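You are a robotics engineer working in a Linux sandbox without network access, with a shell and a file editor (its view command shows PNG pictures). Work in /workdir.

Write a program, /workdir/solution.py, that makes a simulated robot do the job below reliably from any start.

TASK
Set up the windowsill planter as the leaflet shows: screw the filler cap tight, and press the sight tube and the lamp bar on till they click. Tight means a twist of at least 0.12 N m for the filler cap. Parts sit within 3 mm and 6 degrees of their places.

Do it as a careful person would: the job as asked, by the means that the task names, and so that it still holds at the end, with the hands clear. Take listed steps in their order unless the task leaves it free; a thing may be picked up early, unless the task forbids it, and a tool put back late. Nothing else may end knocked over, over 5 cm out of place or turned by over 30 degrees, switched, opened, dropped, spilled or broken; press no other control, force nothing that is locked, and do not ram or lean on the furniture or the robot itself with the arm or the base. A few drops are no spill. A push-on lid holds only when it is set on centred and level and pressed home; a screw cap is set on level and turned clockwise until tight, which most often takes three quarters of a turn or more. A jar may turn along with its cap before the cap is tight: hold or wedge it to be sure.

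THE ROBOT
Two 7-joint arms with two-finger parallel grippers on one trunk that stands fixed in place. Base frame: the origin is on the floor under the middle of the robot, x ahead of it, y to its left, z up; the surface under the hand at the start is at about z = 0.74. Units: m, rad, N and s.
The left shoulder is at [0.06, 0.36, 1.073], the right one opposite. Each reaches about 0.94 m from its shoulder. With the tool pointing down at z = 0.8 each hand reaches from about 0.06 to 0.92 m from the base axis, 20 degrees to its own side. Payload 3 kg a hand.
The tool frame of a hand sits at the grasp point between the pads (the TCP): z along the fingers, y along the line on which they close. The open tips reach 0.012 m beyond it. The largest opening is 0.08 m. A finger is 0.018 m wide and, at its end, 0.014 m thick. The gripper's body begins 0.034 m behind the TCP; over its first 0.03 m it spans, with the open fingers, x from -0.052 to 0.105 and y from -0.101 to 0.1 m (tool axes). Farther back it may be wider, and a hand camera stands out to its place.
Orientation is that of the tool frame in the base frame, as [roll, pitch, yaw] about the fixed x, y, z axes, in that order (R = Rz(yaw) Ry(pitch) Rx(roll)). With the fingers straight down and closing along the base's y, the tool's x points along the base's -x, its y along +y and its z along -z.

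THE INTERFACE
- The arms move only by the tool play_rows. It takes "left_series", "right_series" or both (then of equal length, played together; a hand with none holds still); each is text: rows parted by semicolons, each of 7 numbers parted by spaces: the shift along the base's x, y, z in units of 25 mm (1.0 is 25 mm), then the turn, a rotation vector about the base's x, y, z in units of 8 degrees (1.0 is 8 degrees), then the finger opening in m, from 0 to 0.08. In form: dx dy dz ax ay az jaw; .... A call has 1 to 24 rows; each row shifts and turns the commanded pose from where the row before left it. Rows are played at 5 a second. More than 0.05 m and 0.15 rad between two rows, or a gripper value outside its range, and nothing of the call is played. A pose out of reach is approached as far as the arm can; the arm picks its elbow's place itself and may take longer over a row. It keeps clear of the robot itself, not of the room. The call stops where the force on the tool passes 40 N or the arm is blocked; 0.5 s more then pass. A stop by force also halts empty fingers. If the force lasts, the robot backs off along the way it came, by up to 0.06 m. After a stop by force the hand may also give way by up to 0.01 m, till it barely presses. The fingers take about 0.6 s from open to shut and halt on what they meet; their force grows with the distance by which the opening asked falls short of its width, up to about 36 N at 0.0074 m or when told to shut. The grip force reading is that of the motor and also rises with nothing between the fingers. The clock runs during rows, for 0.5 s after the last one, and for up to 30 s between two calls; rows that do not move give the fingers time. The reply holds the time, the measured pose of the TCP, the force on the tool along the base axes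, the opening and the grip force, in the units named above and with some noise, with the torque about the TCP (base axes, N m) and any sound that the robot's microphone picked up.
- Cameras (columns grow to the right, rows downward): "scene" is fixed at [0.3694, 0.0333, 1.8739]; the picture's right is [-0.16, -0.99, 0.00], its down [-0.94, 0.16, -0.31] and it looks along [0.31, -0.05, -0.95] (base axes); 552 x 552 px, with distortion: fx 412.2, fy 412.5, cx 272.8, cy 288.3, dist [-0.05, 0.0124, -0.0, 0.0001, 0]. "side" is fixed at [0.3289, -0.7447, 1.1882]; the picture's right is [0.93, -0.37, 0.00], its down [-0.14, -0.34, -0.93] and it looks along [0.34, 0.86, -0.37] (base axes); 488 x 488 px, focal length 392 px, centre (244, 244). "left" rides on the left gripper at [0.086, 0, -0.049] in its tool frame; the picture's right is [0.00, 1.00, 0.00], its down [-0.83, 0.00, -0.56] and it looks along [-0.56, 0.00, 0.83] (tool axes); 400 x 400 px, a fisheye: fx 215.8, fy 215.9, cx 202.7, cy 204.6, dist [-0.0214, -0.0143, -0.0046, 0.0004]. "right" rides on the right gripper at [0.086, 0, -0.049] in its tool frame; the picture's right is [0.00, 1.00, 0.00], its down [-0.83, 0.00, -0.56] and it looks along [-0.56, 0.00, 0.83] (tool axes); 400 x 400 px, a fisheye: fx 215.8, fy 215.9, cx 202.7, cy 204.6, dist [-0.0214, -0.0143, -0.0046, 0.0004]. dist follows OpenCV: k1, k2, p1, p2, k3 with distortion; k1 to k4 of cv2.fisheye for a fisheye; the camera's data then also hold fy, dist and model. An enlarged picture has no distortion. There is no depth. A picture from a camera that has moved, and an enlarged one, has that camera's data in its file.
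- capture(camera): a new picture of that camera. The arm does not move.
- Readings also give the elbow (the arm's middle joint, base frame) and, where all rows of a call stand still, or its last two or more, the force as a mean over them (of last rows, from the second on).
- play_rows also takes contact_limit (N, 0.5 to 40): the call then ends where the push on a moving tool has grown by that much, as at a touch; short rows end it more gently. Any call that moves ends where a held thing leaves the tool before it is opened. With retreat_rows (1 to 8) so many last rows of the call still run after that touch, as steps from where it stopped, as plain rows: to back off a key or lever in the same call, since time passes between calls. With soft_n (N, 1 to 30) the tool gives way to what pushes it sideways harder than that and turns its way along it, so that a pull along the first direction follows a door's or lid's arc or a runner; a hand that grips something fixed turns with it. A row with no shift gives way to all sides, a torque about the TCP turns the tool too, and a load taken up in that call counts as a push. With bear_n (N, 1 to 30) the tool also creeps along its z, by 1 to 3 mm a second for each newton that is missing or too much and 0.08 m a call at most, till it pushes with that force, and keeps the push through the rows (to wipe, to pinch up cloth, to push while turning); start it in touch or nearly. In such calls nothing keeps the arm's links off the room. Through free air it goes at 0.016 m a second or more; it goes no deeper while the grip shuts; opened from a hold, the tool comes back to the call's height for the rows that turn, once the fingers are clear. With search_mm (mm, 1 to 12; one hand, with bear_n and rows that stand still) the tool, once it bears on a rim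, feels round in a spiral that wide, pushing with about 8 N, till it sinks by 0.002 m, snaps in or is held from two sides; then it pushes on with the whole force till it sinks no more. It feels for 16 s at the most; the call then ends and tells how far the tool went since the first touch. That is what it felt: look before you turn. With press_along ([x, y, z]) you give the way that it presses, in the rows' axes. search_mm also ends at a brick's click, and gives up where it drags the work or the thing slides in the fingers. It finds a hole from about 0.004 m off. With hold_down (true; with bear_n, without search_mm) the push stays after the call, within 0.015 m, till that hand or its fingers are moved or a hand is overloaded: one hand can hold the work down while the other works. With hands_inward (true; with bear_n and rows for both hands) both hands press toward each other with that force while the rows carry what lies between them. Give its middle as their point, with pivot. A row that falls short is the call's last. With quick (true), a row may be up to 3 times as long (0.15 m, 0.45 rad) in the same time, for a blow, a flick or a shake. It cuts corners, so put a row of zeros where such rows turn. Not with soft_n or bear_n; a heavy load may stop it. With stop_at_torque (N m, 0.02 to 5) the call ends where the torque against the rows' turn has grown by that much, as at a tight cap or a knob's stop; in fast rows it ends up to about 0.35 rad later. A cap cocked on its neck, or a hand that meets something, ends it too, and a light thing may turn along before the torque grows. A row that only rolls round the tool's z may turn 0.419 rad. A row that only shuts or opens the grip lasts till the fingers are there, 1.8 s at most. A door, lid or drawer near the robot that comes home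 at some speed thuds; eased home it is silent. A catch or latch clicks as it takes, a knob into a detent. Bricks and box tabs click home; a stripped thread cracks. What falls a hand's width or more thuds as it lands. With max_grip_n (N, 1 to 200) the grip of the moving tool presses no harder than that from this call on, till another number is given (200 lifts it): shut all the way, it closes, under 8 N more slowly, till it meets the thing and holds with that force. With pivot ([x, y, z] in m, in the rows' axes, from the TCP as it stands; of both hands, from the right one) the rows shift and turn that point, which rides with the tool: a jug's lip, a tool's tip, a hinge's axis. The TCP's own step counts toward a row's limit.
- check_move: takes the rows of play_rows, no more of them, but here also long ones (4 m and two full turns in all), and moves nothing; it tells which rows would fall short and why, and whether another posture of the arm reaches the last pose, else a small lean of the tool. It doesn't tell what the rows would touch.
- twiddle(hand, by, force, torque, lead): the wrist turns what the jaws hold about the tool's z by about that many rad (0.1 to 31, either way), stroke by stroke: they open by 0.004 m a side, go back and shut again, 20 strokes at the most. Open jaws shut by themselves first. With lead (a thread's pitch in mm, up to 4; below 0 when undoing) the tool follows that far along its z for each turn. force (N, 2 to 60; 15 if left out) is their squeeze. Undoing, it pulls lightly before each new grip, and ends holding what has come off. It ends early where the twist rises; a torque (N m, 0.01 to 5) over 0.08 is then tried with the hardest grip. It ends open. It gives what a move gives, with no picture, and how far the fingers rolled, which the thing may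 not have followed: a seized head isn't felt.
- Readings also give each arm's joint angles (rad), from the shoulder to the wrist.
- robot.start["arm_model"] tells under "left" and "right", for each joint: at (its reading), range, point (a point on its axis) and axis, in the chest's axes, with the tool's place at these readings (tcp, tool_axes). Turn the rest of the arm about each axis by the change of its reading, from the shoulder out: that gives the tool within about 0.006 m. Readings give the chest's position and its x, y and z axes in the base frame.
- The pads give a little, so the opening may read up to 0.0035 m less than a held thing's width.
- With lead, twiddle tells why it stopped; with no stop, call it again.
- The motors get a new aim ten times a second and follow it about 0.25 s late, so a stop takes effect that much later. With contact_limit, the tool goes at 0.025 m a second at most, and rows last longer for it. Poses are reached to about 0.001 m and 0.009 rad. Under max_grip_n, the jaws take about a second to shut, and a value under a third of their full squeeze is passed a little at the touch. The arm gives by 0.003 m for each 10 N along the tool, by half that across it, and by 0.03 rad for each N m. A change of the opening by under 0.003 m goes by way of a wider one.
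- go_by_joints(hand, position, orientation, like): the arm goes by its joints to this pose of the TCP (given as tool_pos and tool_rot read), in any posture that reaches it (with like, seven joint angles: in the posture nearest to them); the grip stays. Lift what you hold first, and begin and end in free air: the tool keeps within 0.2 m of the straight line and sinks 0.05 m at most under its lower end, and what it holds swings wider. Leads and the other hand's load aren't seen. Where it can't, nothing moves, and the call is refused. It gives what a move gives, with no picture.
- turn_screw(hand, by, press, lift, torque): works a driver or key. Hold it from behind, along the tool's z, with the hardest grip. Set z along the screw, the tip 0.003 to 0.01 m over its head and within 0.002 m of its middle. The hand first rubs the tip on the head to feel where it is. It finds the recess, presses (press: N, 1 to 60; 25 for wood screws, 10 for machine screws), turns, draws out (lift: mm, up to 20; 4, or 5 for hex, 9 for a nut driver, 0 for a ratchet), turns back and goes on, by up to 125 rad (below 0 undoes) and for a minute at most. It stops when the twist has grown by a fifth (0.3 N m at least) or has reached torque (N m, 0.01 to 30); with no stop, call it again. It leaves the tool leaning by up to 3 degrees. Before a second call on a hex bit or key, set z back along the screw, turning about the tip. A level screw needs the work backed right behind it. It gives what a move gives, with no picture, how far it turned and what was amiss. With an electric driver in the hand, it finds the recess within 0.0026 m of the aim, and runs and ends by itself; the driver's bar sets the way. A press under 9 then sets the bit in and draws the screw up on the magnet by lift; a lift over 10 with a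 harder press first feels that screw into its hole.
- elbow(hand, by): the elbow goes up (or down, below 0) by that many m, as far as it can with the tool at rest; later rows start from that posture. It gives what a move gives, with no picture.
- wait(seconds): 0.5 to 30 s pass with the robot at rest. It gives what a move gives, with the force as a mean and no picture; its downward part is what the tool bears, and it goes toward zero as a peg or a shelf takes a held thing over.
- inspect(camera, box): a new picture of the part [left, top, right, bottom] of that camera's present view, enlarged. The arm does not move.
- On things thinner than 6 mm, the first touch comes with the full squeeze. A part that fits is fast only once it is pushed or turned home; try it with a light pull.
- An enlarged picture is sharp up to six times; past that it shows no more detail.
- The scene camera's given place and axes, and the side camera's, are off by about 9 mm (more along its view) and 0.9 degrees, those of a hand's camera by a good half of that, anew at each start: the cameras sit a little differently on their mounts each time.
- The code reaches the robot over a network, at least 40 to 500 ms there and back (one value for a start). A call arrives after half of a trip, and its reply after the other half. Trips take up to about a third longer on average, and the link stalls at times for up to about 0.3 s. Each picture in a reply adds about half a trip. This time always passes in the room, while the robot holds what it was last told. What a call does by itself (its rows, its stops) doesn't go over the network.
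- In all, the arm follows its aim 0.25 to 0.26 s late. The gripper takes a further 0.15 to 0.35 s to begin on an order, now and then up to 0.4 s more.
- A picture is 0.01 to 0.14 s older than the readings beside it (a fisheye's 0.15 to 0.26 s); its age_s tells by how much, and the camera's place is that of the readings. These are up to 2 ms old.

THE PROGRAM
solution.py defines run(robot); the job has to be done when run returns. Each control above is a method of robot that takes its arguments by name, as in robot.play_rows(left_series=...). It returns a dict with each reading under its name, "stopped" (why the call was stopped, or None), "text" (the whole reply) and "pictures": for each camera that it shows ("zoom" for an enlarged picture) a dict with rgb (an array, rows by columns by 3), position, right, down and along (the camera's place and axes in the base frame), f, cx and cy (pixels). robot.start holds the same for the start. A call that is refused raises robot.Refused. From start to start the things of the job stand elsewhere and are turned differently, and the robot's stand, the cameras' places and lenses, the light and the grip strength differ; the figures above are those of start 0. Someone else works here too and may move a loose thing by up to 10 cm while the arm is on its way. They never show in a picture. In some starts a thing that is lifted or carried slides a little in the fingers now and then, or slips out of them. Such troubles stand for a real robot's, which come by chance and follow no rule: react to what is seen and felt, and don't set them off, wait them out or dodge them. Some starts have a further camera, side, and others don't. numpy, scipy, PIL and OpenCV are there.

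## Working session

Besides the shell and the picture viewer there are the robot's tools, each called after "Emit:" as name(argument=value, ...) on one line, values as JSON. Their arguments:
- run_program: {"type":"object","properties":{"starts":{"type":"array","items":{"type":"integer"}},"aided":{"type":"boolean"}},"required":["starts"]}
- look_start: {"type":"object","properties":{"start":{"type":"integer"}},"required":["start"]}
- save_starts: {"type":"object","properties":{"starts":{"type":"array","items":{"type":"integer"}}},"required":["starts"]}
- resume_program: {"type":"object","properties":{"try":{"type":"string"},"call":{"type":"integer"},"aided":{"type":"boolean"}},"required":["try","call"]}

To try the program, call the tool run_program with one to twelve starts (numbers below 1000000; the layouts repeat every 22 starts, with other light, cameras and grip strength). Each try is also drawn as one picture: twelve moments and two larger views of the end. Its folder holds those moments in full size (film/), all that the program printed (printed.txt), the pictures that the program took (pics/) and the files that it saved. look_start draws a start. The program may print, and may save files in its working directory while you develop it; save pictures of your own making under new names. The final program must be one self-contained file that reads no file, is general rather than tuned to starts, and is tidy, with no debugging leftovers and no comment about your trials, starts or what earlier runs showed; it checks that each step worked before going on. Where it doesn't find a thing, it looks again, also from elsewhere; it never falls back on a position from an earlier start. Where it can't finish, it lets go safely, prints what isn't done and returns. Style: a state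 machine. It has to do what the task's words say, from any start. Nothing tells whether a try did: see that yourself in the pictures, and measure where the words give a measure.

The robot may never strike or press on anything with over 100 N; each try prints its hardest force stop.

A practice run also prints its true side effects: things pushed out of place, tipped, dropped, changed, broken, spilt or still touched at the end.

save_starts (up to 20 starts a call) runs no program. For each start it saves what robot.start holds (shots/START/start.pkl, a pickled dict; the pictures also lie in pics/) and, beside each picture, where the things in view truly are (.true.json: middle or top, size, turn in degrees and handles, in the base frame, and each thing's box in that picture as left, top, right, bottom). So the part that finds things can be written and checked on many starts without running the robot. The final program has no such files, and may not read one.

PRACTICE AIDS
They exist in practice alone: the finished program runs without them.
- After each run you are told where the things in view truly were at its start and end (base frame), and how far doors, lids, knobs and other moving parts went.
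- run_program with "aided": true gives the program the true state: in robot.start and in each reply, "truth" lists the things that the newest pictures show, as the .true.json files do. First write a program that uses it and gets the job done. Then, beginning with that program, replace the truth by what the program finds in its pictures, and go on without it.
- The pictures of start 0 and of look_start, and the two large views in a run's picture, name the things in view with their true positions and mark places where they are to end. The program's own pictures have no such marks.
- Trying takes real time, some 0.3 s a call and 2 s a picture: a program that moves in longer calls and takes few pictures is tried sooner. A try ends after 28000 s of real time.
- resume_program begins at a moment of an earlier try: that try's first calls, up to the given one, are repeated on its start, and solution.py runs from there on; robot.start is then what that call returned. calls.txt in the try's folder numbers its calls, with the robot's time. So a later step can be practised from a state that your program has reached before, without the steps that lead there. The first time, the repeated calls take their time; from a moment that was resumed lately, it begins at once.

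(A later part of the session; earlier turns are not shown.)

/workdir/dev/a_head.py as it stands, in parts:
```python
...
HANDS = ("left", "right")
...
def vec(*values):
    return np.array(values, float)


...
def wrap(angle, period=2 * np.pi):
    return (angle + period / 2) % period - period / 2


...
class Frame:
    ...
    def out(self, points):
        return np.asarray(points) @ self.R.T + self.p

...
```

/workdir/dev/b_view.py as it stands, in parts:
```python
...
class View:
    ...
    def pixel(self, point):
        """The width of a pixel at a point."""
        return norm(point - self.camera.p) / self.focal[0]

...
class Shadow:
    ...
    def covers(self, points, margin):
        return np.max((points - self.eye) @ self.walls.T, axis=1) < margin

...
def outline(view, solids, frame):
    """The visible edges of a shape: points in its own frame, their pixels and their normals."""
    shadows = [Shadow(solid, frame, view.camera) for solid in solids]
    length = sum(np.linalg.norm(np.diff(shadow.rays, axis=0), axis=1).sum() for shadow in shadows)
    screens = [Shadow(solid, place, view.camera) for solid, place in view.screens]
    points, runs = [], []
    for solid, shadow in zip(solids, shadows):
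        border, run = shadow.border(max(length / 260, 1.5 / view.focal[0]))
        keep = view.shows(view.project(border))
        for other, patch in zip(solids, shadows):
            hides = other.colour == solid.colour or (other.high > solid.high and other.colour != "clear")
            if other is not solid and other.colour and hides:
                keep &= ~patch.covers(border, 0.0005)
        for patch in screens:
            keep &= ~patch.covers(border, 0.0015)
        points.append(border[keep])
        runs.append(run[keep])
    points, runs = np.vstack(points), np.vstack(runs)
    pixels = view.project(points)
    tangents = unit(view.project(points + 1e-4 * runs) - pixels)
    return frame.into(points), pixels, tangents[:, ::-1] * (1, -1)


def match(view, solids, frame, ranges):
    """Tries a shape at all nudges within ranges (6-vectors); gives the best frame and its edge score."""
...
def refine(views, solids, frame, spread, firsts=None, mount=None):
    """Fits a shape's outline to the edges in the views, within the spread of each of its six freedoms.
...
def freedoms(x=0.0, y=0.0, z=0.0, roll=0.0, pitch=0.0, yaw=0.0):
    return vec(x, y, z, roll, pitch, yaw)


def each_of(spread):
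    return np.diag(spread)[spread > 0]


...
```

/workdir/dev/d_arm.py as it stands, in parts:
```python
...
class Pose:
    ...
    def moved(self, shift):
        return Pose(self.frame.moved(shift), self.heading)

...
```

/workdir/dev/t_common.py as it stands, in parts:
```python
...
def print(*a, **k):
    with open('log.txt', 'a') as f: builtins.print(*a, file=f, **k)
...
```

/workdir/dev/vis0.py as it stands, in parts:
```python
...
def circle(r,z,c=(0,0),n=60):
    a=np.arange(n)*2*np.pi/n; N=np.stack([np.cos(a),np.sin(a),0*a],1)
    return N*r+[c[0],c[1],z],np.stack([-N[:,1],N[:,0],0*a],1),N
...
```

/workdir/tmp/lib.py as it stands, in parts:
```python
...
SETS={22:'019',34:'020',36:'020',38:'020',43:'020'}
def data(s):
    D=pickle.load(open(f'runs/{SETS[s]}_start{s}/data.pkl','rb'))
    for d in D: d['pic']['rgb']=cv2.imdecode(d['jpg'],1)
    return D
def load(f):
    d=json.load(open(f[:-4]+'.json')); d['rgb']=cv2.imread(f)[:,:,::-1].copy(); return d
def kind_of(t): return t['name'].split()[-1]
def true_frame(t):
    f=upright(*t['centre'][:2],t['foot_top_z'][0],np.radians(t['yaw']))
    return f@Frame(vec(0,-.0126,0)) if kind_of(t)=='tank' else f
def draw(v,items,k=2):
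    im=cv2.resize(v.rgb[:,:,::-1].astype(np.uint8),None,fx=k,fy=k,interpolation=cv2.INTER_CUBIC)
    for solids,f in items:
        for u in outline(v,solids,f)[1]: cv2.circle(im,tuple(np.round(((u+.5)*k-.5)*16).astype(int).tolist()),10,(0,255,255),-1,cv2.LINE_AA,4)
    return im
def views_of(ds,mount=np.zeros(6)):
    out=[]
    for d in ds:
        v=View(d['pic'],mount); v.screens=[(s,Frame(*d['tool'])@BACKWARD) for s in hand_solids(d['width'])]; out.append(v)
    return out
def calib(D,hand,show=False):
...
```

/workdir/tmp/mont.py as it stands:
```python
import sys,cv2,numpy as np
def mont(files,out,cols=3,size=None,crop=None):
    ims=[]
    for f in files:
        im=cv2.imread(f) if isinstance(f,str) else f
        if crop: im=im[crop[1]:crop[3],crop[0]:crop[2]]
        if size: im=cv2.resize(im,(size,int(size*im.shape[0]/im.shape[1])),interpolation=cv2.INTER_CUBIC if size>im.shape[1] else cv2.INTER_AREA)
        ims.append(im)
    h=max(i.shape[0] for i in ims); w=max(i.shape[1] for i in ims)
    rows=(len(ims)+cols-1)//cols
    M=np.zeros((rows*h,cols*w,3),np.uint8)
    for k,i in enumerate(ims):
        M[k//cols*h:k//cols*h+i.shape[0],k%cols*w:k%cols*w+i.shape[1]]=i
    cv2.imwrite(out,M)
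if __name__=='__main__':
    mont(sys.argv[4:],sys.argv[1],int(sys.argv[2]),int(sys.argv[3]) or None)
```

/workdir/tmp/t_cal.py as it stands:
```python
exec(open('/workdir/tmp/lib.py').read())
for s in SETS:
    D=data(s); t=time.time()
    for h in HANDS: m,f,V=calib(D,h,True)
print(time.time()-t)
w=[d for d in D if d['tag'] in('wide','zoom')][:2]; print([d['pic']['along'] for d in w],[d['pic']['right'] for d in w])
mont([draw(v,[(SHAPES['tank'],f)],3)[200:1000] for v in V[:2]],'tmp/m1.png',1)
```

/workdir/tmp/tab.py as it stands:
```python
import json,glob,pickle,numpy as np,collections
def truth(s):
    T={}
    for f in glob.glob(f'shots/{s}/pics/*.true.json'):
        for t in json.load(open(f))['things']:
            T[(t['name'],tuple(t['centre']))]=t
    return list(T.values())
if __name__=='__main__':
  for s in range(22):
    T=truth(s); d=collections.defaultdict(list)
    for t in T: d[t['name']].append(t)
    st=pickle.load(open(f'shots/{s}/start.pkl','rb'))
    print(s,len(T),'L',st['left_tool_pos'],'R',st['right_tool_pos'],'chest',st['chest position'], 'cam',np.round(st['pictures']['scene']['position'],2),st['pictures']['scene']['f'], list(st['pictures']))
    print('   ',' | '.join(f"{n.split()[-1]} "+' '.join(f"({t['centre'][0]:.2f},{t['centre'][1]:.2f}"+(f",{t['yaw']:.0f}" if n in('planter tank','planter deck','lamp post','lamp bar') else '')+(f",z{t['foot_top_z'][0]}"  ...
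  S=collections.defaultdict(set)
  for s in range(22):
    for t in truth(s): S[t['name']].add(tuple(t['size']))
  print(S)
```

```bash
cd /workdir; echo 'def run(robot):
    print("nothing done")' > solution.py; rm dev/collect1.py /tmp/t1.py; timeout 300 python3 tmp/t_cal.py; ls runs/020_start34 runs/020_start34/pics | head -30; timeout 60 python3 tmp/tab.py
```

```text
left mount [  0.55   3.34   1.45   6.07   6.13 -13.35] tank err [-0.81 -0.71 -0.  ] yaw -93.46 sup 0.78
right mount [ 0.69  0.03  0.41  3.71 -6.63  0.08] tank err [-1.64 -1.33 -0.  ] yaw -93.80 sup 0.81
left mount [ -1.79   3.07 -11.25  -4.58   5.94 -11.03] tank err [ 0.21 -0.01 -0.  ] yaw -89.53 sup 0.80
right mount [-1.28  1.46  1.64 -4.64  6.3   0.01] tank err [-0.57  0.37 -0.  ] yaw -90.08 sup 0.80
left mount [-2.53  5.42 -1.63  3.41 10.58 -4.95] tank err [ 0.37  0.07 -0.  ] yaw -89.44 sup 0.75
right mount [-1.63 -0.76  4.03 -3.29  0.12  1.58] tank err [ 1.2   0.35 -0.  ] yaw -90.00 sup 0.79
left mount [ -4.6   -4.79  -0.47  14.34   1.94 -12.07] tank err [ 0.63 -0.73 -0.  ] yaw -89.40 sup 0.83
right mount [0.73 2.34 3.42 3.56 9.05 2.51] tank err [ 0.67 -1.94 -0.  ] yaw -90.03 sup 0.84
left mount [ 1.32 -3.62 -6.13 -0.01 -2.02 -2.33] tank err [-0.63 -0.94 -0.  ] yaw -2.82 sup 0.79
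right mount [ 1.25  7.88  6.4   5.95  7.4  -0.75] tank err [-0.49 -1.83 -0.  ] yaw -2.59 sup 0.82
4.024914503097534
[array([ 0.49, -0.29, -0.83]), array([ 0.49, -0.29, -0.83])] [array([0.51, 0.86, 0.  ]), array([0.51, 0.86, 0.  ])]
runs/020_start34:
calls.txt
data.pkl
film
film.png
log.txt
pics
printed.txt
solution.py

runs/020_start34/pics:
000_left.json
000_left.png
000_right.json
000_right.png
000_scene.json
000_scene.png
000_side.json
000_side.png
004_scene.json
004_scene.png
005_zoom.json
005_zoom.png
006_zoom.json
006_zoom.png
007_zoom.json
007_zoom.png
008_zoom.json
008_zoom.png
009_zoom.json
0 16 L [0.5802, 0.3474, 1.003] R [0.6207, -0.2011, 1.0533] chest [-0.0001, 0.0, 1.073] cam [0.37 0.03 1.87] 412.2 ['scene', 'right', 'left', 'side']
    cap (0.85,0.28) | bar (0.71,-0.25,0) | post (0.84,-0.22,-90) | float (0.51,0.27) | pot (0.50,0.05) (0.60,0.27) (0.85,0.44) | deck (0.72,0.55,0,z0.744) | tank (0.72,0.14,-94,z0.74) | seedling (0.59,0.04) (0.84,0.08) (0.49,-0.20) | dome (0.62,-0.10) (0.73,-0.11) (0.94,-0.18) | tube (0.72,0.45)
1 16 L [0.4845, 0.2611, 1.008] R [0.6326, -0.2148, 1.0705] chest [0.0001, 0.0002, 1.0731] cam [0.68 0.41 1.85] 492.0 ['scene', 'right', 'left', 'side']
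    cap (0.46,0.17) | bar (0.66,-0.25,0) | post (0.79,-0.22,-90) | float (0.48,0.29) | pot (0.68,0.35) (0.77,0.39) (0.79,0.19) | deck (0.67,0.51,0,z0.744) | tank (0.66,0.14,-92,z0.74) | seedling (0.52,-0.01) (0.63,-0.14) (0.81,-0.30) | dome (0.36,-0.03) (0.79,-0.01) (0.45,0.00) | tube (0.52,0.08)
2 16 L [0.4776, 0.2214, 1.0737] R [0.6057, -0.2144, 1.03] chest [0.0002, 0.0, 1.0731] cam [0.82 0.35 2.2 ] 551.6 ['scene', 'right', 'left', 'side']
    cap (0.56,0.34) | bar (0.66,-0.30,0) | post (0.79,-0.27,-90) | float (0.51,0.17) | pot (0.41,0.26) (0.63,0.32) (0.78,0.15) | deck (0.67,0.46,0,z0.744) | tank (0.66,0.09,-90,z0.74) | seedling (0.42,-0.09) (0.42,-0.19) (0.81,-0.16) | dome (0.46,-0.25) (0.66,-0.15) (0.79,0.06) | tube (0.51,0.04)
3 16 L [0.6402, 0.2743, 1.0419] R [0.6018, -0.2383, 1.0111] chest [-0.0001, -0.0001, 1.073] cam [ 0.67 -0.    1.89] 490.1 ['scene', 'right', 'left', 'side']
    cap (0.79,0.19) | bar (0.66,-0.35,0) | post (0.79,-0.32,-90) | float (0.51,0.18) | pot (0.59,0.28) (0.81,0.09) (0.73,0.31) | deck (0.65,0.44,3,z0.744) | tank (0.66,0.05,-89,z0.74) | seedling (0.57,-0.18) (0.34,-0.22) (0.49,-0.14) | dome (0.79,0.01) (0.49,-0.03) (0.78,-0.07) | tube (0.46,0.14)
4 16 L [0.467, 0.364, 1.0818] R [0.5152, -0.1607, 1.1004] chest [0.0, -0.0, 1.073] cam [0.37 0.07 1.88] 491.9 ['scene', 'right', 'left', 'side']
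    cap (0.80,0.36) | bar (0.66,-0.25,0) | post (0.79,-0.22,-90) | float (0.77,0.42) | pot (0.56,0.39) (0.67,0.41) (0.76,0.24) | deck (0.67,0.51,0,z0.744) | tank (0.51,0.14,-48,z0.74) | seedling (0.82,-0.18) (0.54,-0.14) (0.74,0.06) | dome (0.44,-0.16) (0.77,0.13) (0.64,-0.13) | tube (0.63,0.36)
5 16 L [0.5645, 0.2321, 1.0219] R [0.6243, -0.2154, 1.031] chest [-0.0001, 0.0, 1.0729] cam [0.81 0.05 1.85] 475.7 ['scene', 'right', 'left', 'side']
    cap (0.67,0.06) | bar (0.65,-0.34,-1) | post (0.78,-0.32,-91) | float (0.68,0.25) | pot (0.58,0.31) (0.67,0.31) (0.78,0.28) | deck (0.67,0.41,0,z0.744) | tank (0.46,0.04,50,z0.74) | seedling (0.44,-0.27) (0.60,-0.26) (0.68,-0.26) | dome (0.75,-0.03) (0.66,-0.19) (0.77,0.11) | tube (0.42,0.26)
6 16 L [0.5413, 0.2221, 1.0185] R [0.6187, -0.206, 1.0889] chest [0.0, 0.0, 1.073] cam [0.83 0.14 1.87] 507.4 ['scene', 'right', 'left', 'side']
    cap (0.77,0.35) | bar (0.68,-0.32,-4) | post (0.81,-0.30,-94) | float (0.72,0.30) | pot (0.53,0.21) (0.57,0.11) (0.84,0.10) | deck (0.72,0.46,0,z0.744) | tank (0.71,0.09,-90,z0.74) | seedling (0.55,0.03) (0.48,-0.03) (0.86,0.01) | dome (0.84,-0.06) (0.57,-0.15) (0.77,-0.20) | tube (0.82,0.18)
7 16 L [0.5596, 0.3435, 1.0356] R [0.5188, -0.1249, 1.0633] chest [-0.0, 0.0001, 1.0729] cam [ 0.4  -0.1   1.84] 438.4 ['scene', 'right', 'left', 'side']
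    cap (0.77,0.19) | bar (0.66,-0.30,0) | post (0.79,-0.27,-90) | float (0.64,0.36) | pot (0.54,0.36) (0.73,0.30) (0.81,0.30) | deck (0.67,0.46,0,z0.744) | tank (0.51,0.08,125,z0.74) | seedling (0.79,-0.05) (0.61,-0.39) (0.73,-0.17) | dome (0.59,-0.15) (0.79,0.09) (0.70,0.16) | tube (0.47,0.28)
8 16 L [0.4945, 0.3202, 1.0837] R [0.5088, -0.1964, 1.0359] chest [-0.0001, 0.0002, 1.073] cam [0.4  0.01 1.85] 484.4 ['scene', 'right', 'left', 'side']
    cap (0.47,0.29) | bar (0.66,-0.25,0) | post (0.79,-0.22,-90) | float (0.67,0.44) | pot (0.79,0.27) (0.49,0.15) (0.59,0.38) | deck (0.66,0.53,1,z0.744) | tank (0.66,0.14,-90,z0.74) | seedling (0.42,-0.01) (0.53,0.02) (0.85,-0.20) | dome (0.80,0.05) (0.39,-0.15) (0.80,-0.10) | tube (0.80,0.12)
9 16 L [0.5903, 0.3699, 1.0654] R [0.5921, -0.2684, 1.0264] chest [-0.0001, 0.0, 1.0729] cam [0.37 0.35 1.83] 454.2 ['scene', 'right', 'left', 'side']
    cap (0.53,0.24) | bar (0.66,-0.30,0) | post (0.79,-0.27,-90) | float (0.42,0.29) | pot (0.54,0.35) (0.46,0.16) (0.79,0.18) | deck (0.64,0.51,0,z0.744) | tank (0.66,0.11,-90,z0.74) | seedling (0.41,-0.06) (0.53,0.14) (0.91,-0.17) | dome (0.55,-0.17) (0.66,-0.15) (0.78,-0.18) | tube (0.50,-0.00)
10 16 L [0.5151, 0.2636, 1.0517] R [0.565, -0.323, 1.0095] chest [0.0001, -0.0001, 1.0731] cam [ 0.33 -0.03  1.87] 510.7 ['scene', 'right', 'left', 'side']
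    cap (0.55,0.31) | bar (0.66,-0.35,0) | post (0.79,-0.32,-90) | float (0.46,0.22) | pot (0.48,0.14) (0.78,0.12) (0.78,0.26) | deck (0.67,0.41,0,z0.744) | tank (0.66,0.04,-90,z0.74) | seedling (0.52,-0.09) (0.81,-0.23) (0.77,-0.01) | dome (0.42,-0.03) (0.44,-0.26) (0.79,-0.11) | tube (0.49,0.06)
11 16 L [0.4837, 0.2926, 1.0758] R [0.564, -0.2196, 1.0216] chest [-0.0, -0.0001, 1.0732] cam [0.42 0.15 1.9 ] 587.3 ['scene', 'right', 'left', 'side']
    cap (0.91,0.33) | bar (0.71,-0.30,0) | post (0.84,-0.27,-90) | float (0.81,0.20) | pot (0.44,0.30) (0.56,0.22) (0.77,0.33) | deck (0.72,0.46,0,z0.744) | tank (0.71,0.09,-90,z0.74) | seedling (0.55,-0.07) (0.85,0.10) (0.57,-0.31) | dome (0.81,-0.16) (0.72,-0.19) (0.82,-0.05) | tube (0.57,0.10)
12 16 L [0.5999, 0.1299, 1.0278] R [0.5224, -0.2502, 1.0462] chest [-0.0, 0.0001, 1.0732] cam [ 0.76 -0.29  1.84] 537.5 ['scene', 'right', 'left', 'side']
    cap (0.48,0.19) | bar (0.71,-0.40,0) | post (0.84,-0.37,-90) | float (0.57,0.02) | pot (0.51,0.04) (0.84,0.08) (0.69,0.24) | deck (0.72,0.36,0,z0.744) | tank (0.71,-0.01,-90,z0.74) | seedling (0.49,-0.29) (0.44,-0.37) (0.66,-0.31) | dome (0.57,-0.16) (0.54,-0.07) (0.83,-0.14) | tube (0.60,0.13)
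13 16 L [0.5407, 0.2454, 1.0453] R [0.5211, -0.2326, 1.0363] chest [0.0, 0.0001, 1.073] cam [ 0.37 -0.02  1.88] 450.2 ['scene', 'right', 'left', 'side']
    cap (0.80,0.12) | bar (0.66,-0.35,0) | post (0.79,-0.32,-90) | float (0.52,0.07) | pot (0.48,0.17) (0.56,0.28) (0.74,0.31) | deck (0.67,0.41,0,z0.744) | tank (0.66,0.04,-90,z0.74) | seedling (0.52,-0.22) (0.67,-0.18) (0.59,-0.19) | dome (0.43,-0.23) (0.53,-0.10) (0.79,-0.20) | tube (0.78,0.03)
14 16 L [0.6565, 0.2042, 1.0444] R [0.6383, -0.2274, 1.0261] chest [-0.0, 0.0002, 1.0731] cam [0.26 0.05 2.18] 703.6 ['scene', 'right', 'left', 'side']
    cap (0.86,0.18) | bar (0.76,-0.35,0) | post (0.89,-0.32,-90) | float (0.56,-0.00) | pot (0.64,0.03) (0.57,0.18) (0.69,0.27) | deck (0.76,0.42,0,z0.744) | tank (0.76,0.04,-90,z0.74) | seedling (0.64,-0.03) (0.58,-0.09) (0.65,-0.10) | dome (0.88,-0.03) (0.50,-0.17) (0.77,-0.23) | tube (0.48,0.20)
15 16 L [0.526, 0.2913, 1.0742] R [0.4829, -0.2348, 1.0763] chest [0.0, 0.0, 1.0731] cam [0.52 0.22 1.85] 507.9 ['scene', 'right', 'left', 'side']
    cap (0.69,0.15) | bar (0.66,-0.35,0) | post (0.79,-0.32,-90) | float (0.52,0.15) | pot (0.63,0.27) (0.76,0.16) (0.71,0.29) | deck (0.67,0.41,0,z0.744) | tank (0.65,0.03,-7,z0.74) | seedling (0.38,-0.29) (0.89,-0.34) (0.69,-0.25) | dome (0.46,-0.15) (0.88,-0.23) (0.71,-0.19) | tube (0.43,0.23)
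16 16 L [0.6507, 0.255, 1.0781] R [0.5974, -0.2798, 1.0377] chest [0.0, -0.0002, 1.0732] cam [0.75 0.07 1.88] 436.0 ['scene', 'right', 'left', 'side']
    cap (0.49,0.09) | bar (0.66,-0.35,0) | post (0.79,-0.32,-90) | float (0.58,0.52) | pot (0.56,0.30) (0.66,0.29) (0.92,0.30) | deck (0.66,0.39,-1,z0.744) | tank (0.66,0.04,-90,z0.74) | seedling (0.41,-0.24) (0.38,-0.15) (0.79,-0.05) | dome (0.79,-0.22) (0.47,-0.02) (0.64,-0.22) | tube (0.79,0.05)
17 16 L [0.5898, 0.1829, 1.0548] R [0.6411, -0.2636, 1.0267] chest [-0.0001, 0.0001, 1.073] cam [ 0.26 -0.36  2.13] 673.3 ['scene', 'right', 'left', 'side']
    cap (0.83,0.07) | bar (0.71,-0.35,0) | post (0.84,-0.32,-90) | float (0.86,0.29) | pot (0.49,0.10) (0.57,0.14) (0.81,0.31) | deck (0.72,0.41,0,z0.744) | tank (0.71,0.05,-87,z0.74) | seedling (0.57,-0.36) (0.50,-0.28) (0.85,0.14) | dome (0.60,-0.23) (0.51,-0.05) (0.93,-0.27) | tube (0.69,0.32)
18 16 L [0.6456, 0.2321, 1.0694] R [0.6412, -0.2184, 1.0402] chest [-0.0, 0.0, 1.0728] cam [0.4  0.11 1.86] 538.4 ['scene', 'right', 'left', 'side']
    cap (0.54,0.31) | bar (0.66,-0.30,0) | post (0.79,-0.27,-90) | float (0.88,0.35) | pot (0.52,0.13) (0.45,0.19) (0.79,0.21) | deck (0.64,0.47,-1,z0.744) | tank (0.66,0.09,-90,z0.74) | seedling (0.46,-0.08) (0.78,0.05) (0.52,-0.31) | dome (0.47,0.04) (0.41,-0.22) (0.89,-0.19) | tube (0.51,0.37)
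19 16 L [0.5644, 0.37, 1.0593] R [0.6211, -0.1473, 1.0731] chest [-0.0, -0.0, 1.073] cam [ 0.24 -0.27  2.14] 578.5 ['scene', 'right', 'left', 'side']
    cap (0.47,0.30) | bar (0.66,-0.20,0) | post (0.79,-0.17,-90) | float (0.53,0.23) | pot (0.37,0.40) (0.78,0.29) (0.78,0.45) | deck (0.67,0.56,0,z0.744) | tank (0.66,0.18,-90,z0.74) | seedling (0.39,-0.08) (0.41,0.00) (0.54,0.04) | dome (0.49,0.12) (0.64,-0.06) (0.89,-0.11) | tube (0.58,0.42)
20 16 L [0.5239, 0.2792, 1.0867] R [0.6355, -0.1744, 1.0286] chest [0.0001, -0.0002, 1.0729] cam [0.73 0.13 1.95] 490.3 ['scene', 'right', 'left', 'side']
    cap (0.83,0.39) | bar (0.71,-0.25,0) | post (0.84,-0.22,-90) | float (0.54,0.19) | pot (0.51,0.30) (0.59,0.28) (0.84,0.21) | deck (0.71,0.52,0,z0.744) | tank (0.71,0.14,-90,z0.74) | seedling (0.47,-0.04) (0.84,0.09) (0.83,-0.16) | dome (0.58,0.03) (0.93,-0.26) (0.75,-0.13) | tube (0.83,0.28)
21 16 L [0.535, 0.1602, 1.0962] R [0.566, -0.2167, 1.0804] chest [0.0001, -0.0001, 1.0731] cam [0.79 0.36 1.84] 478.4 ['scene', 'right', 'left', 'side']
    cap (0.59,0.21) | bar (0.66,-0.35,0) | post (0.79,-0.32,-90) | float (0.51,0.10) | pot (0.64,0.11) (0.67,0.34) (0.46,0.21) | deck (0.65,0.46,-3,z0.744) | tank (0.64,-0.03,-3,z0.74) | seedling (0.52,-0.31) (0.45,-0.03) (0.66,-0.14) | dome (0.55,-0.20) (0.40,-0.19) (0.89,-0.28) | tube (0.72,0.10)
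defaultdict(<class 'set'>, {'planter tank': {(0.3, 0.141, 0.061)}, 'level float': {(0.028, 0.028, 0.08)}, 'planter deck': {(0.3, 0.116, 0.024)}, 'net pot': {(0.047, 0.047, 0.042)}, 'seedling': {(0.031, 0.031, 0.068)}, 'seedling dome': {(0.055, 0.055, 0.064)}, 'lamp post': {(0.016, 0.016, 0.203)}, 'sight tube': {(0.03, 0.03, 0.05)}, 'filler cap': {(0.036, 0.036, 0.016)}, 'lamp bar': {(0.22, 0.109, 0.018)}})
```

View /workdir/start0/pics/000_scene.png

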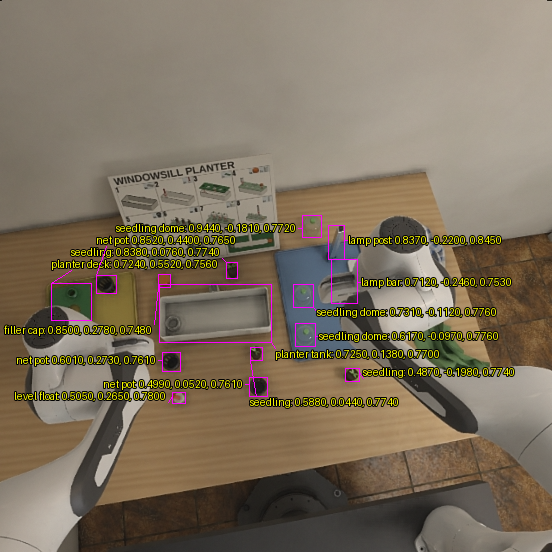

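```bash
cd /workdir; cat > tmp/t1.py <<'E'
exec(open('/workdir/tmp/lib.py').read())
D=data(34)
m,f,V=calib(D,'left',True)
print([t for t in D[0]['truth'] if kind_of(t)=='tank'])
def crop(v,f,S,k=4):
    px=outline(v,S,f)[1]; lo=np.maximum(px.min(0)-10,0).astype(int); hi=(px.max(0)+10).astype(int)
    return draw(v,[(S,f)],k)[lo[1]*k:hi[1]*k,lo[0]*k:hi[0]*k]
mont([crop(v,f,SHAPES['tank']) for v in V[:4]],'tmp/m1.png',2)
E
timeout 100 python3 tmp/t1.py
```

```text
left mount [ -1.79   3.07 -11.25  -4.58   5.94 -11.03] tank err [ 0.21 -0.01 -0.  ] yaw -89.53 sup 0.80
[{'name': 'planter tank', 'centre': [0.707, -0.015, 0.77], 'size': [0.3, 0.141, 0.061], 'yaw': -90.0, 'tilt': 0, 'foot_top_z': [0.74, 0.801]}]
```

View /workdir/tmp/m1.png

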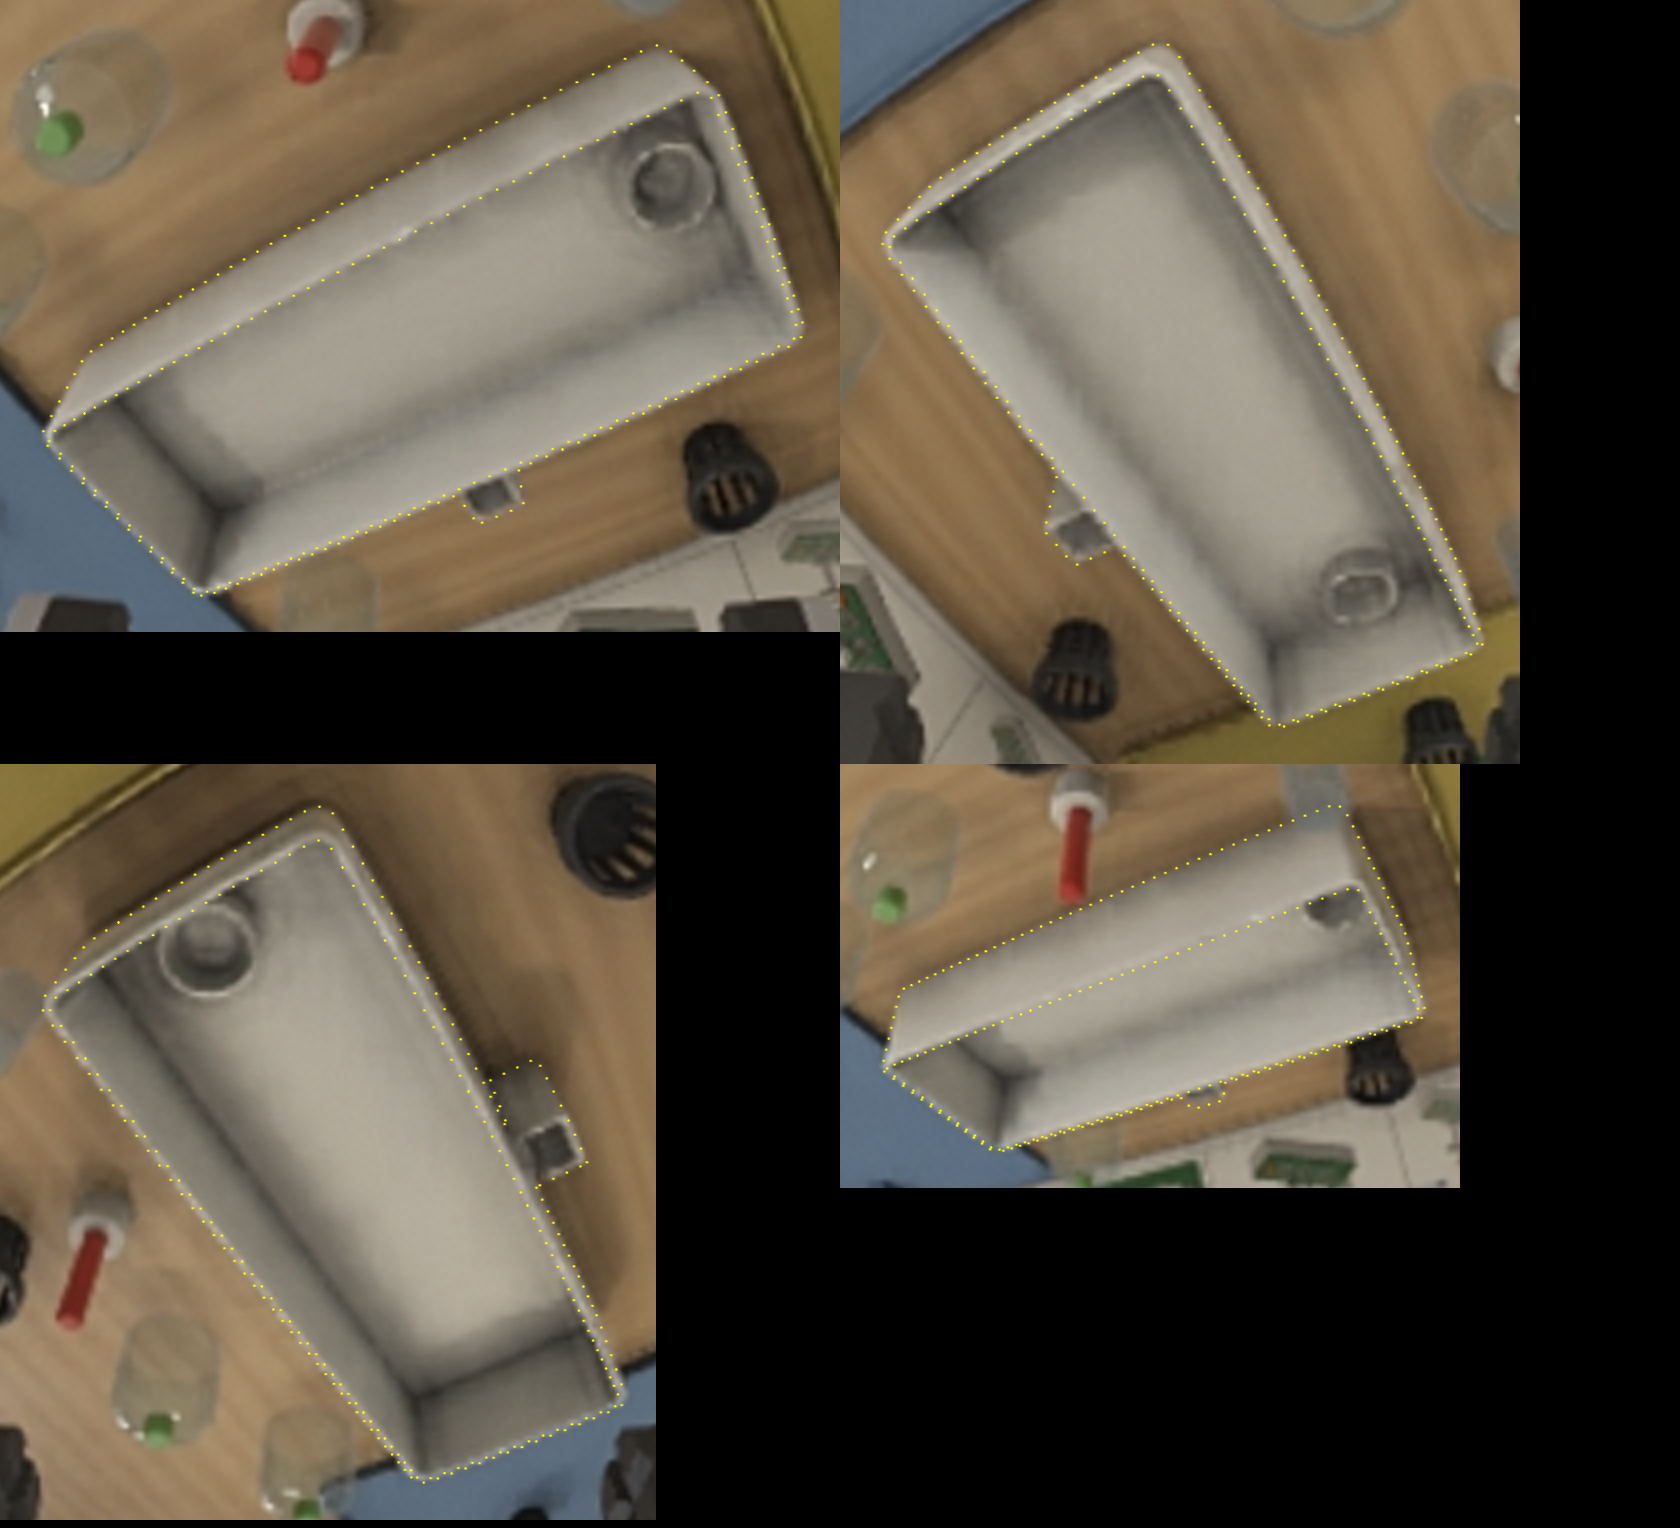

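```bash
cd /workdir; python3 - <<'E'
import re
s=open('dev/b_view.py').read()
s=s.replace("""        for patch in screens:
            keep &= ~patch.covers(border, 0.0015)
""","""        if solid.colour is None:
            inward = -4 * view.pixel(frame.p)
            keep &= np.any([patch.covers(border, inward) for patch in shadows], axis=0)
        for patch in screens:
            keep &= ~patch.covers(border, 0.0015)
""")
open('dev/b_view.py','w').write(s)
E
cat > tmp/t_cal.py <<'E'
exec(open('/workdir/tmp/lib.py').read())
S=SHAPES['tank']
for s in SETS:
    D=data(s); t=time.time()
    tank=[true_frame(t) for t in D[0]['truth'] if kind_of(t)=='tank'][0]
    for h in HANDS:
        m,f,V=calib(D,h,True)
        W=views_of([d for d in D if d['tag']=='wide' and d['hand']==h],m)
        W=[v for v in W if len(outline(v,S,f)[0])>150]
        f,su=refine(V+W,S,f,freedoms(.02,.02,yaw=.05),None,m)
        print('   +%d wide'%len(W),m*1000,'tank err',(f.p-tank.p)*1000,'yaw %.2f'%np.degrees(f.yaw),'sup %.2f'%su)
E
timeout 300 python3 tmp/t_cal.py
```

```text
left mount [  0.68   2.2    1.89   2.44   5.8  -16.28] tank err [-0.98 -0.84 -0.  ] yaw -93.31 sup 0.88
   +3 wide [  2.31   2.69   1.5    3.75   1.07 -11.38] tank err [-1.07 -0.9  -0.  ] yaw -93.68 sup 0.83
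right mount [ 1.4  -0.63  0.62  1.04 -8.57 -2.22] tank err [-1.84 -1.44 -0.  ] yaw -93.76 sup 0.96
   +3 wide [  1.98   0.62   0.2    4.58 -10.07  -3.14] tank err [-1.8  -1.36 -0.  ] yaw -93.79 sup 0.91
left mount [ -2.76   2.18 -11.13  -7.77   8.49 -14.27] tank err [ 0.22 -0.07 -0.  ] yaw -89.30 sup 0.88
   +3 wide [ -0.53   2.02 -11.55  -8.01   2.31  -5.27] tank err [ 0.09 -0.23 -0.  ] yaw -89.90 sup 0.86
right mount [-0.27  0.9   1.49 -7.02  3.44  2.52] tank err [-0.55  0.29 -0.  ] yaw -90.32 sup 0.92
   +4 wide [-0.71  1.24  1.22 -6.04  4.96 -2.52] tank err [-0.59  0.34 -0.  ] yaw -90.02 sup 0.87
left mount [-2.22  4.6  -1.69  0.29  9.56 -2.62] tank err [ 0.33 -0.04 -0.  ] yaw -89.53 sup 0.87
   +3 wide [-1.35  4.46 -1.85 -0.07  7.14 -0.1 ] tank err [ 0.26 -0.23 -0.  ] yaw -89.72 sup 0.82
right mount [-1.58 -0.9   3.94 -5.03 -0.55  2.72] tank err [ 1.14  0.3  -0.  ] yaw -90.08 sup 0.94
   +6 wide [-1.79 -0.59  3.44 -4.53  0.09  1.42] tank err [ 1.18  0.41 -0.  ] yaw -90.01 sup 0.88
left mount [ -9.82  -0.57  -2.37  19.97  13.95 -23.64] tank err [ 2.42 -0.51 -0.  ] yaw -88.38 sup 0.78
   +3 wide [-3.23 -5.4  -0.47 12.07 -1.47 -4.41] tank err [ 0.51 -0.9  -0.  ] yaw -89.86 sup 0.83
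right mount [1.89 1.76 3.14 1.16 5.82 6.98] tank err [ 0.62 -1.99 -0.  ] yaw -90.37 sup 0.92
   +3 wide [1.67 1.43 2.57 0.19 6.65 2.  ] tank err [ 0.66 -2.15  0.  ] yaw -90.09 sup 0.88
left mount [ 2.08 -2.6  -6.65  2.59 -3.98 -7.26] tank err [-0.5  -0.81  0.  ] yaw -2.55 sup 0.87
   +5 wide [ 2.43 -4.04 -6.87 -1.7  -4.43  4.07] tank err [-0.61 -0.96 -0.  ] yaw -3.22 sup 0.80
right mount [ 1.18 12.62  4.8  13.59  9.83 -9.81] tank err [-0.31 -0.18 -0.  ] yaw -2.19 sup 0.80
   +4 wide [3.38 7.2  6.09 2.94 1.48 9.85] tank err [-0.53 -1.89 -0.  ] yaw -3.29 sup 0.84
```

```bash
cd /workdir; cat >> tmp/lib.py <<'E'
def mounts(s):
    fn=f'tmp/mount{s}.pkl'
    if not os.path.exists(fn):
        D=data(s); S=SHAPES['tank']; out={}
        tank=[true_frame(t) for t in D[0]['truth'] if kind_of(t)=='tank'][0]
        for h in HANDS:
            m,f,V=calib(D,h)
            W=[v for v in views_of([d for d in D if d['tag']=='wide' and d['hand']==h],m) if len(outline(v,S,f)[0])>150]
            for _ in range(2): f,su=refine(V+W,S,f,freedoms(.02,.02,yaw=.05),None,m)
            out[h]=(m,f.p-tank.p)
        pickle.dump(out,open(fn,'wb'))
    return pickle.load(open(fn,'rb'))
def crop(v,f,S,size=400):
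    px=outline(v,S,f)[1]
    if not len(px): return np.zeros((size,size,3),np.uint8)
    c=(px.min(0)+px.max(0))/2; r=(px.max(0)-px.min(0)).max()*.6+4; k=size/2/r
    M=np.array([[k,0,size/2-k*c[0]],[0,k,size/2-k*c[1]]]); im=cv2.warpAffine(v.rgb[:,:,::-1].astype(np.uint8),M,(size,size),flags=cv2.INTER_CUBIC)
    for u in px[::2]: cv2.circle(im,tuple(np.round((M@[*u,1])*16).astype(int).tolist()),12,(0,255,255),-1,cv2.LINE_AA,4)
    return im
E
cat > tmp/t_parts.py <<'E'
exec(open('/workdir/tmp/lib.py').read())
import collections
rng=np.random.default_rng(0); R=collections.defaultdict(list); I=collections.defaultdict(list)
for s in SETS:
    D=data(s); M=mounts(s); Z=[d for d in D if d['tag']=='zoom']
    for a,b in zip(Z[::2],Z[1::2]):
        t=a['thing']; k=kind_of(t); m,off=M[a['hand']]; V=views_of([a,b],m); T=true_frame(t); S=SHAPES[k]
        if k=='bar': T=T
        f=T.moved(vec(*rng.uniform(-.004,.004,2),0))
        f,sc=match(V[0],S,f,each_of(freedoms(.008,.008,yaw=.05*(k in('deck','bar')))))
        f,su=refine(V,S,f,freedoms(.005,.005,.004,yaw=.05*(k in('deck','bar','post'))))
        R[k].append([*((f.p-T.p-off)*1000),sc*10,su*10,np.degrees(wrap(f.yaw-T.yaw))]); I[k]+=[crop(v,f,S) for v in V]
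for k in R:
    print(k); print(np.round(np.array(R[k]).T,1))
pickle.dump(dict(I),open('tmp/ims.pkl','wb'))
mont([I[k][i] for k in ('float','cap','tube','pot','seedling','dome') for i in (0,1,4,5)],'tmp/m1.png',4)
E
timeout 600 python3 tmp/t_parts.py
```

```text
float
[[ 1.3 -1.5 -1.1 -0.8  1.8]
 [ 1.1 -0.1  0.4  1.1  1.4]
 [ 0.6  2.8  2.6  3.2  1.4]
 [ 8.8  8.9  8.8  8.8  8.8]
 [ 7.7  7.9  7.8  8.   8.2]
 [ 0.  -0.  -0.  -0.   0. ]]
deck
[[ 1.5 -0.9 -0.9 -1.6  0.3]
 [-1.   0.9  0.9  0.3  1. ]
 [-1.2  0.  -0.   0.6  0.1]
 [ 9.4  9.4  9.4  9.3  9.5]
 [ 7.   9.1  8.9  8.8  9.4]
 [ 0.4  0.  -0.2 -0.1  0. ]]
pot
[[ 1.1  1.4  0.7  0.9  0.3  0.1  0.4  0.4 -0.2 -0.4  0.3 -1.9  2.3  1.8  2.3]
 [ 1.3  1.   1.8  0.7  1.6  1.6  0.9  0.7  0.9  1.5  1.8  1.7  1.6  2.1  2.1]
 [ 0.7  0.9  0.7  0.2  0.5  0.2  0.4  0.4  0.2  0.4  0.5  1.6 -1.1 -1.1 -0.8]
 [ 8.5  8.4  7.9  8.6  8.5  8.7  8.6  8.6  8.5  8.2  8.3  7.7  8.2  7.9  8.5]
 [ 7.5  7.1  6.9  7.   7.4  6.9  7.3  8.2  7.6  8.1  7.   6.8  7.1  7.   7.5]
 [-0.  -0.  -0.  -0.   0.   0.   0.   0.  -0.  -0.  -0.  -0.   0.   0.   0. ]]
seedling
[[ 2.3  1.1 -0.  -1.4 -0.9 -0.7 -1.4 -1.3 -1.5 -0.8 -1.5 -1.  -0.1 -0.6 -0.4]
 [ 0.6  1.1  1.1  0.5  0.7  1.2  0.7  0.3  0.7  1.5  0.8  1.3  1.4  0.9  1.4]
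 [ 1.4  1.2  1.2  0.5  0.9  0.9  0.4  1.2  1.  -0.4 -0.1  0.5 -0.3 -0.7  0.9]
 [ 8.6  8.6  9.2  8.7  9.3  9.1  8.8  9.3  9.1  8.8  8.8  8.6  8.2  8.   8. ]
 [ 8.2  8.3  8.2  7.4  7.9  7.4  8.4  7.7  7.8  7.9  8.3  7.4  8.4  8.   7.5]
 [ 0.   0.  -0.   0.  -0.   0.   0.   0.   0.  -0.  -0.  -0.  -0.  -0.  -0. ]]
tube
[[ 1.3  0.5  0.6 -0.5  2. ]
 [ 1.   0.9  1.1  1.3  1.9]
 [ 2.1  1.1  0.8  2.  -1. ]
 [ 8.4  7.3  7.4  7.7  7.6]
 [ 8.   8.9  9.9  9.9  8.3]
 [ 0.   0.   0.  -0.  -0. ]]
cap
[[ 0.3  1.2 -0.1  0.7  1.2]
 [ 1.9  1.6  1.2  1.1  0.5]
 [ 2.3  0.4  1.   0.9  0.2]
 [ 7.6  8.   7.6  8.   7.9]
 [ 7.1  7.7  9.   8.4  7.5]
 [ 0.   0.   0.   0.  -0. ]]
dome
[[-0.4 -0.5 -0.6 -0.7 -1.  -1.1 -0.9 -0.6 -1.2 -1.1 -1.  -1.3 -0.3 -0.7 -0. ]
 [ 1.2  1.2  1.2  0.6  0.4  0.2  0.8  1.   1.   1.1  0.6  1.1  1.   1.1  1.3]
 [ 0.4 -0.6 -0.7 -0.2 -0.6  0.1  0.5  0.3 -1.  -1.  -0.3 -1.6 -0.3 -0.2  0.6]
 [ 6.3  6.1  4.3  6.1  6.3  5.8  6.1  5.8  5.6  5.9  6.4  5.7  6.2  5.8  6. ]
 [ 7.3  7.1  6.3  7.5  7.8  7.5  7.2  7.5  6.8  7.2  7.7  6.6  7.   7.7  7.4]
 [-0.   0.  -0.   0.   0.   0.  -0.  -0.   0.   0.  -0.  -0.  -0.   0.   0. ]]
post
[[-0.1 -0.4 -0.7 -0.6  0.3]
 [ 1.1  0.8  1.1  1.4  1.8]
 [ 0.7 -0.4  0.7  0.2  0. ]
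 [ 7.3  7.1  7.6  7.3  7.5]
 [ 7.   7.8  8.5  8.2  8.2]
 [-0.6 -1.4 -1.2 -0.7 -0.6]]
bar
[[-0.3 -0.8 -1.  -1.   0.1]
 [ 1.7 -0.1  0.3  1.8  1.4]
 [-1.5 -2.3 -1.8 -1.5 -4.7]
 [ 9.3  9.2  9.2  9.4  9.2]
 [ 6.6  6.2  6.6  5.8  6.2]
 [ 0.   0.1  0.1  0.   0.1]]
```

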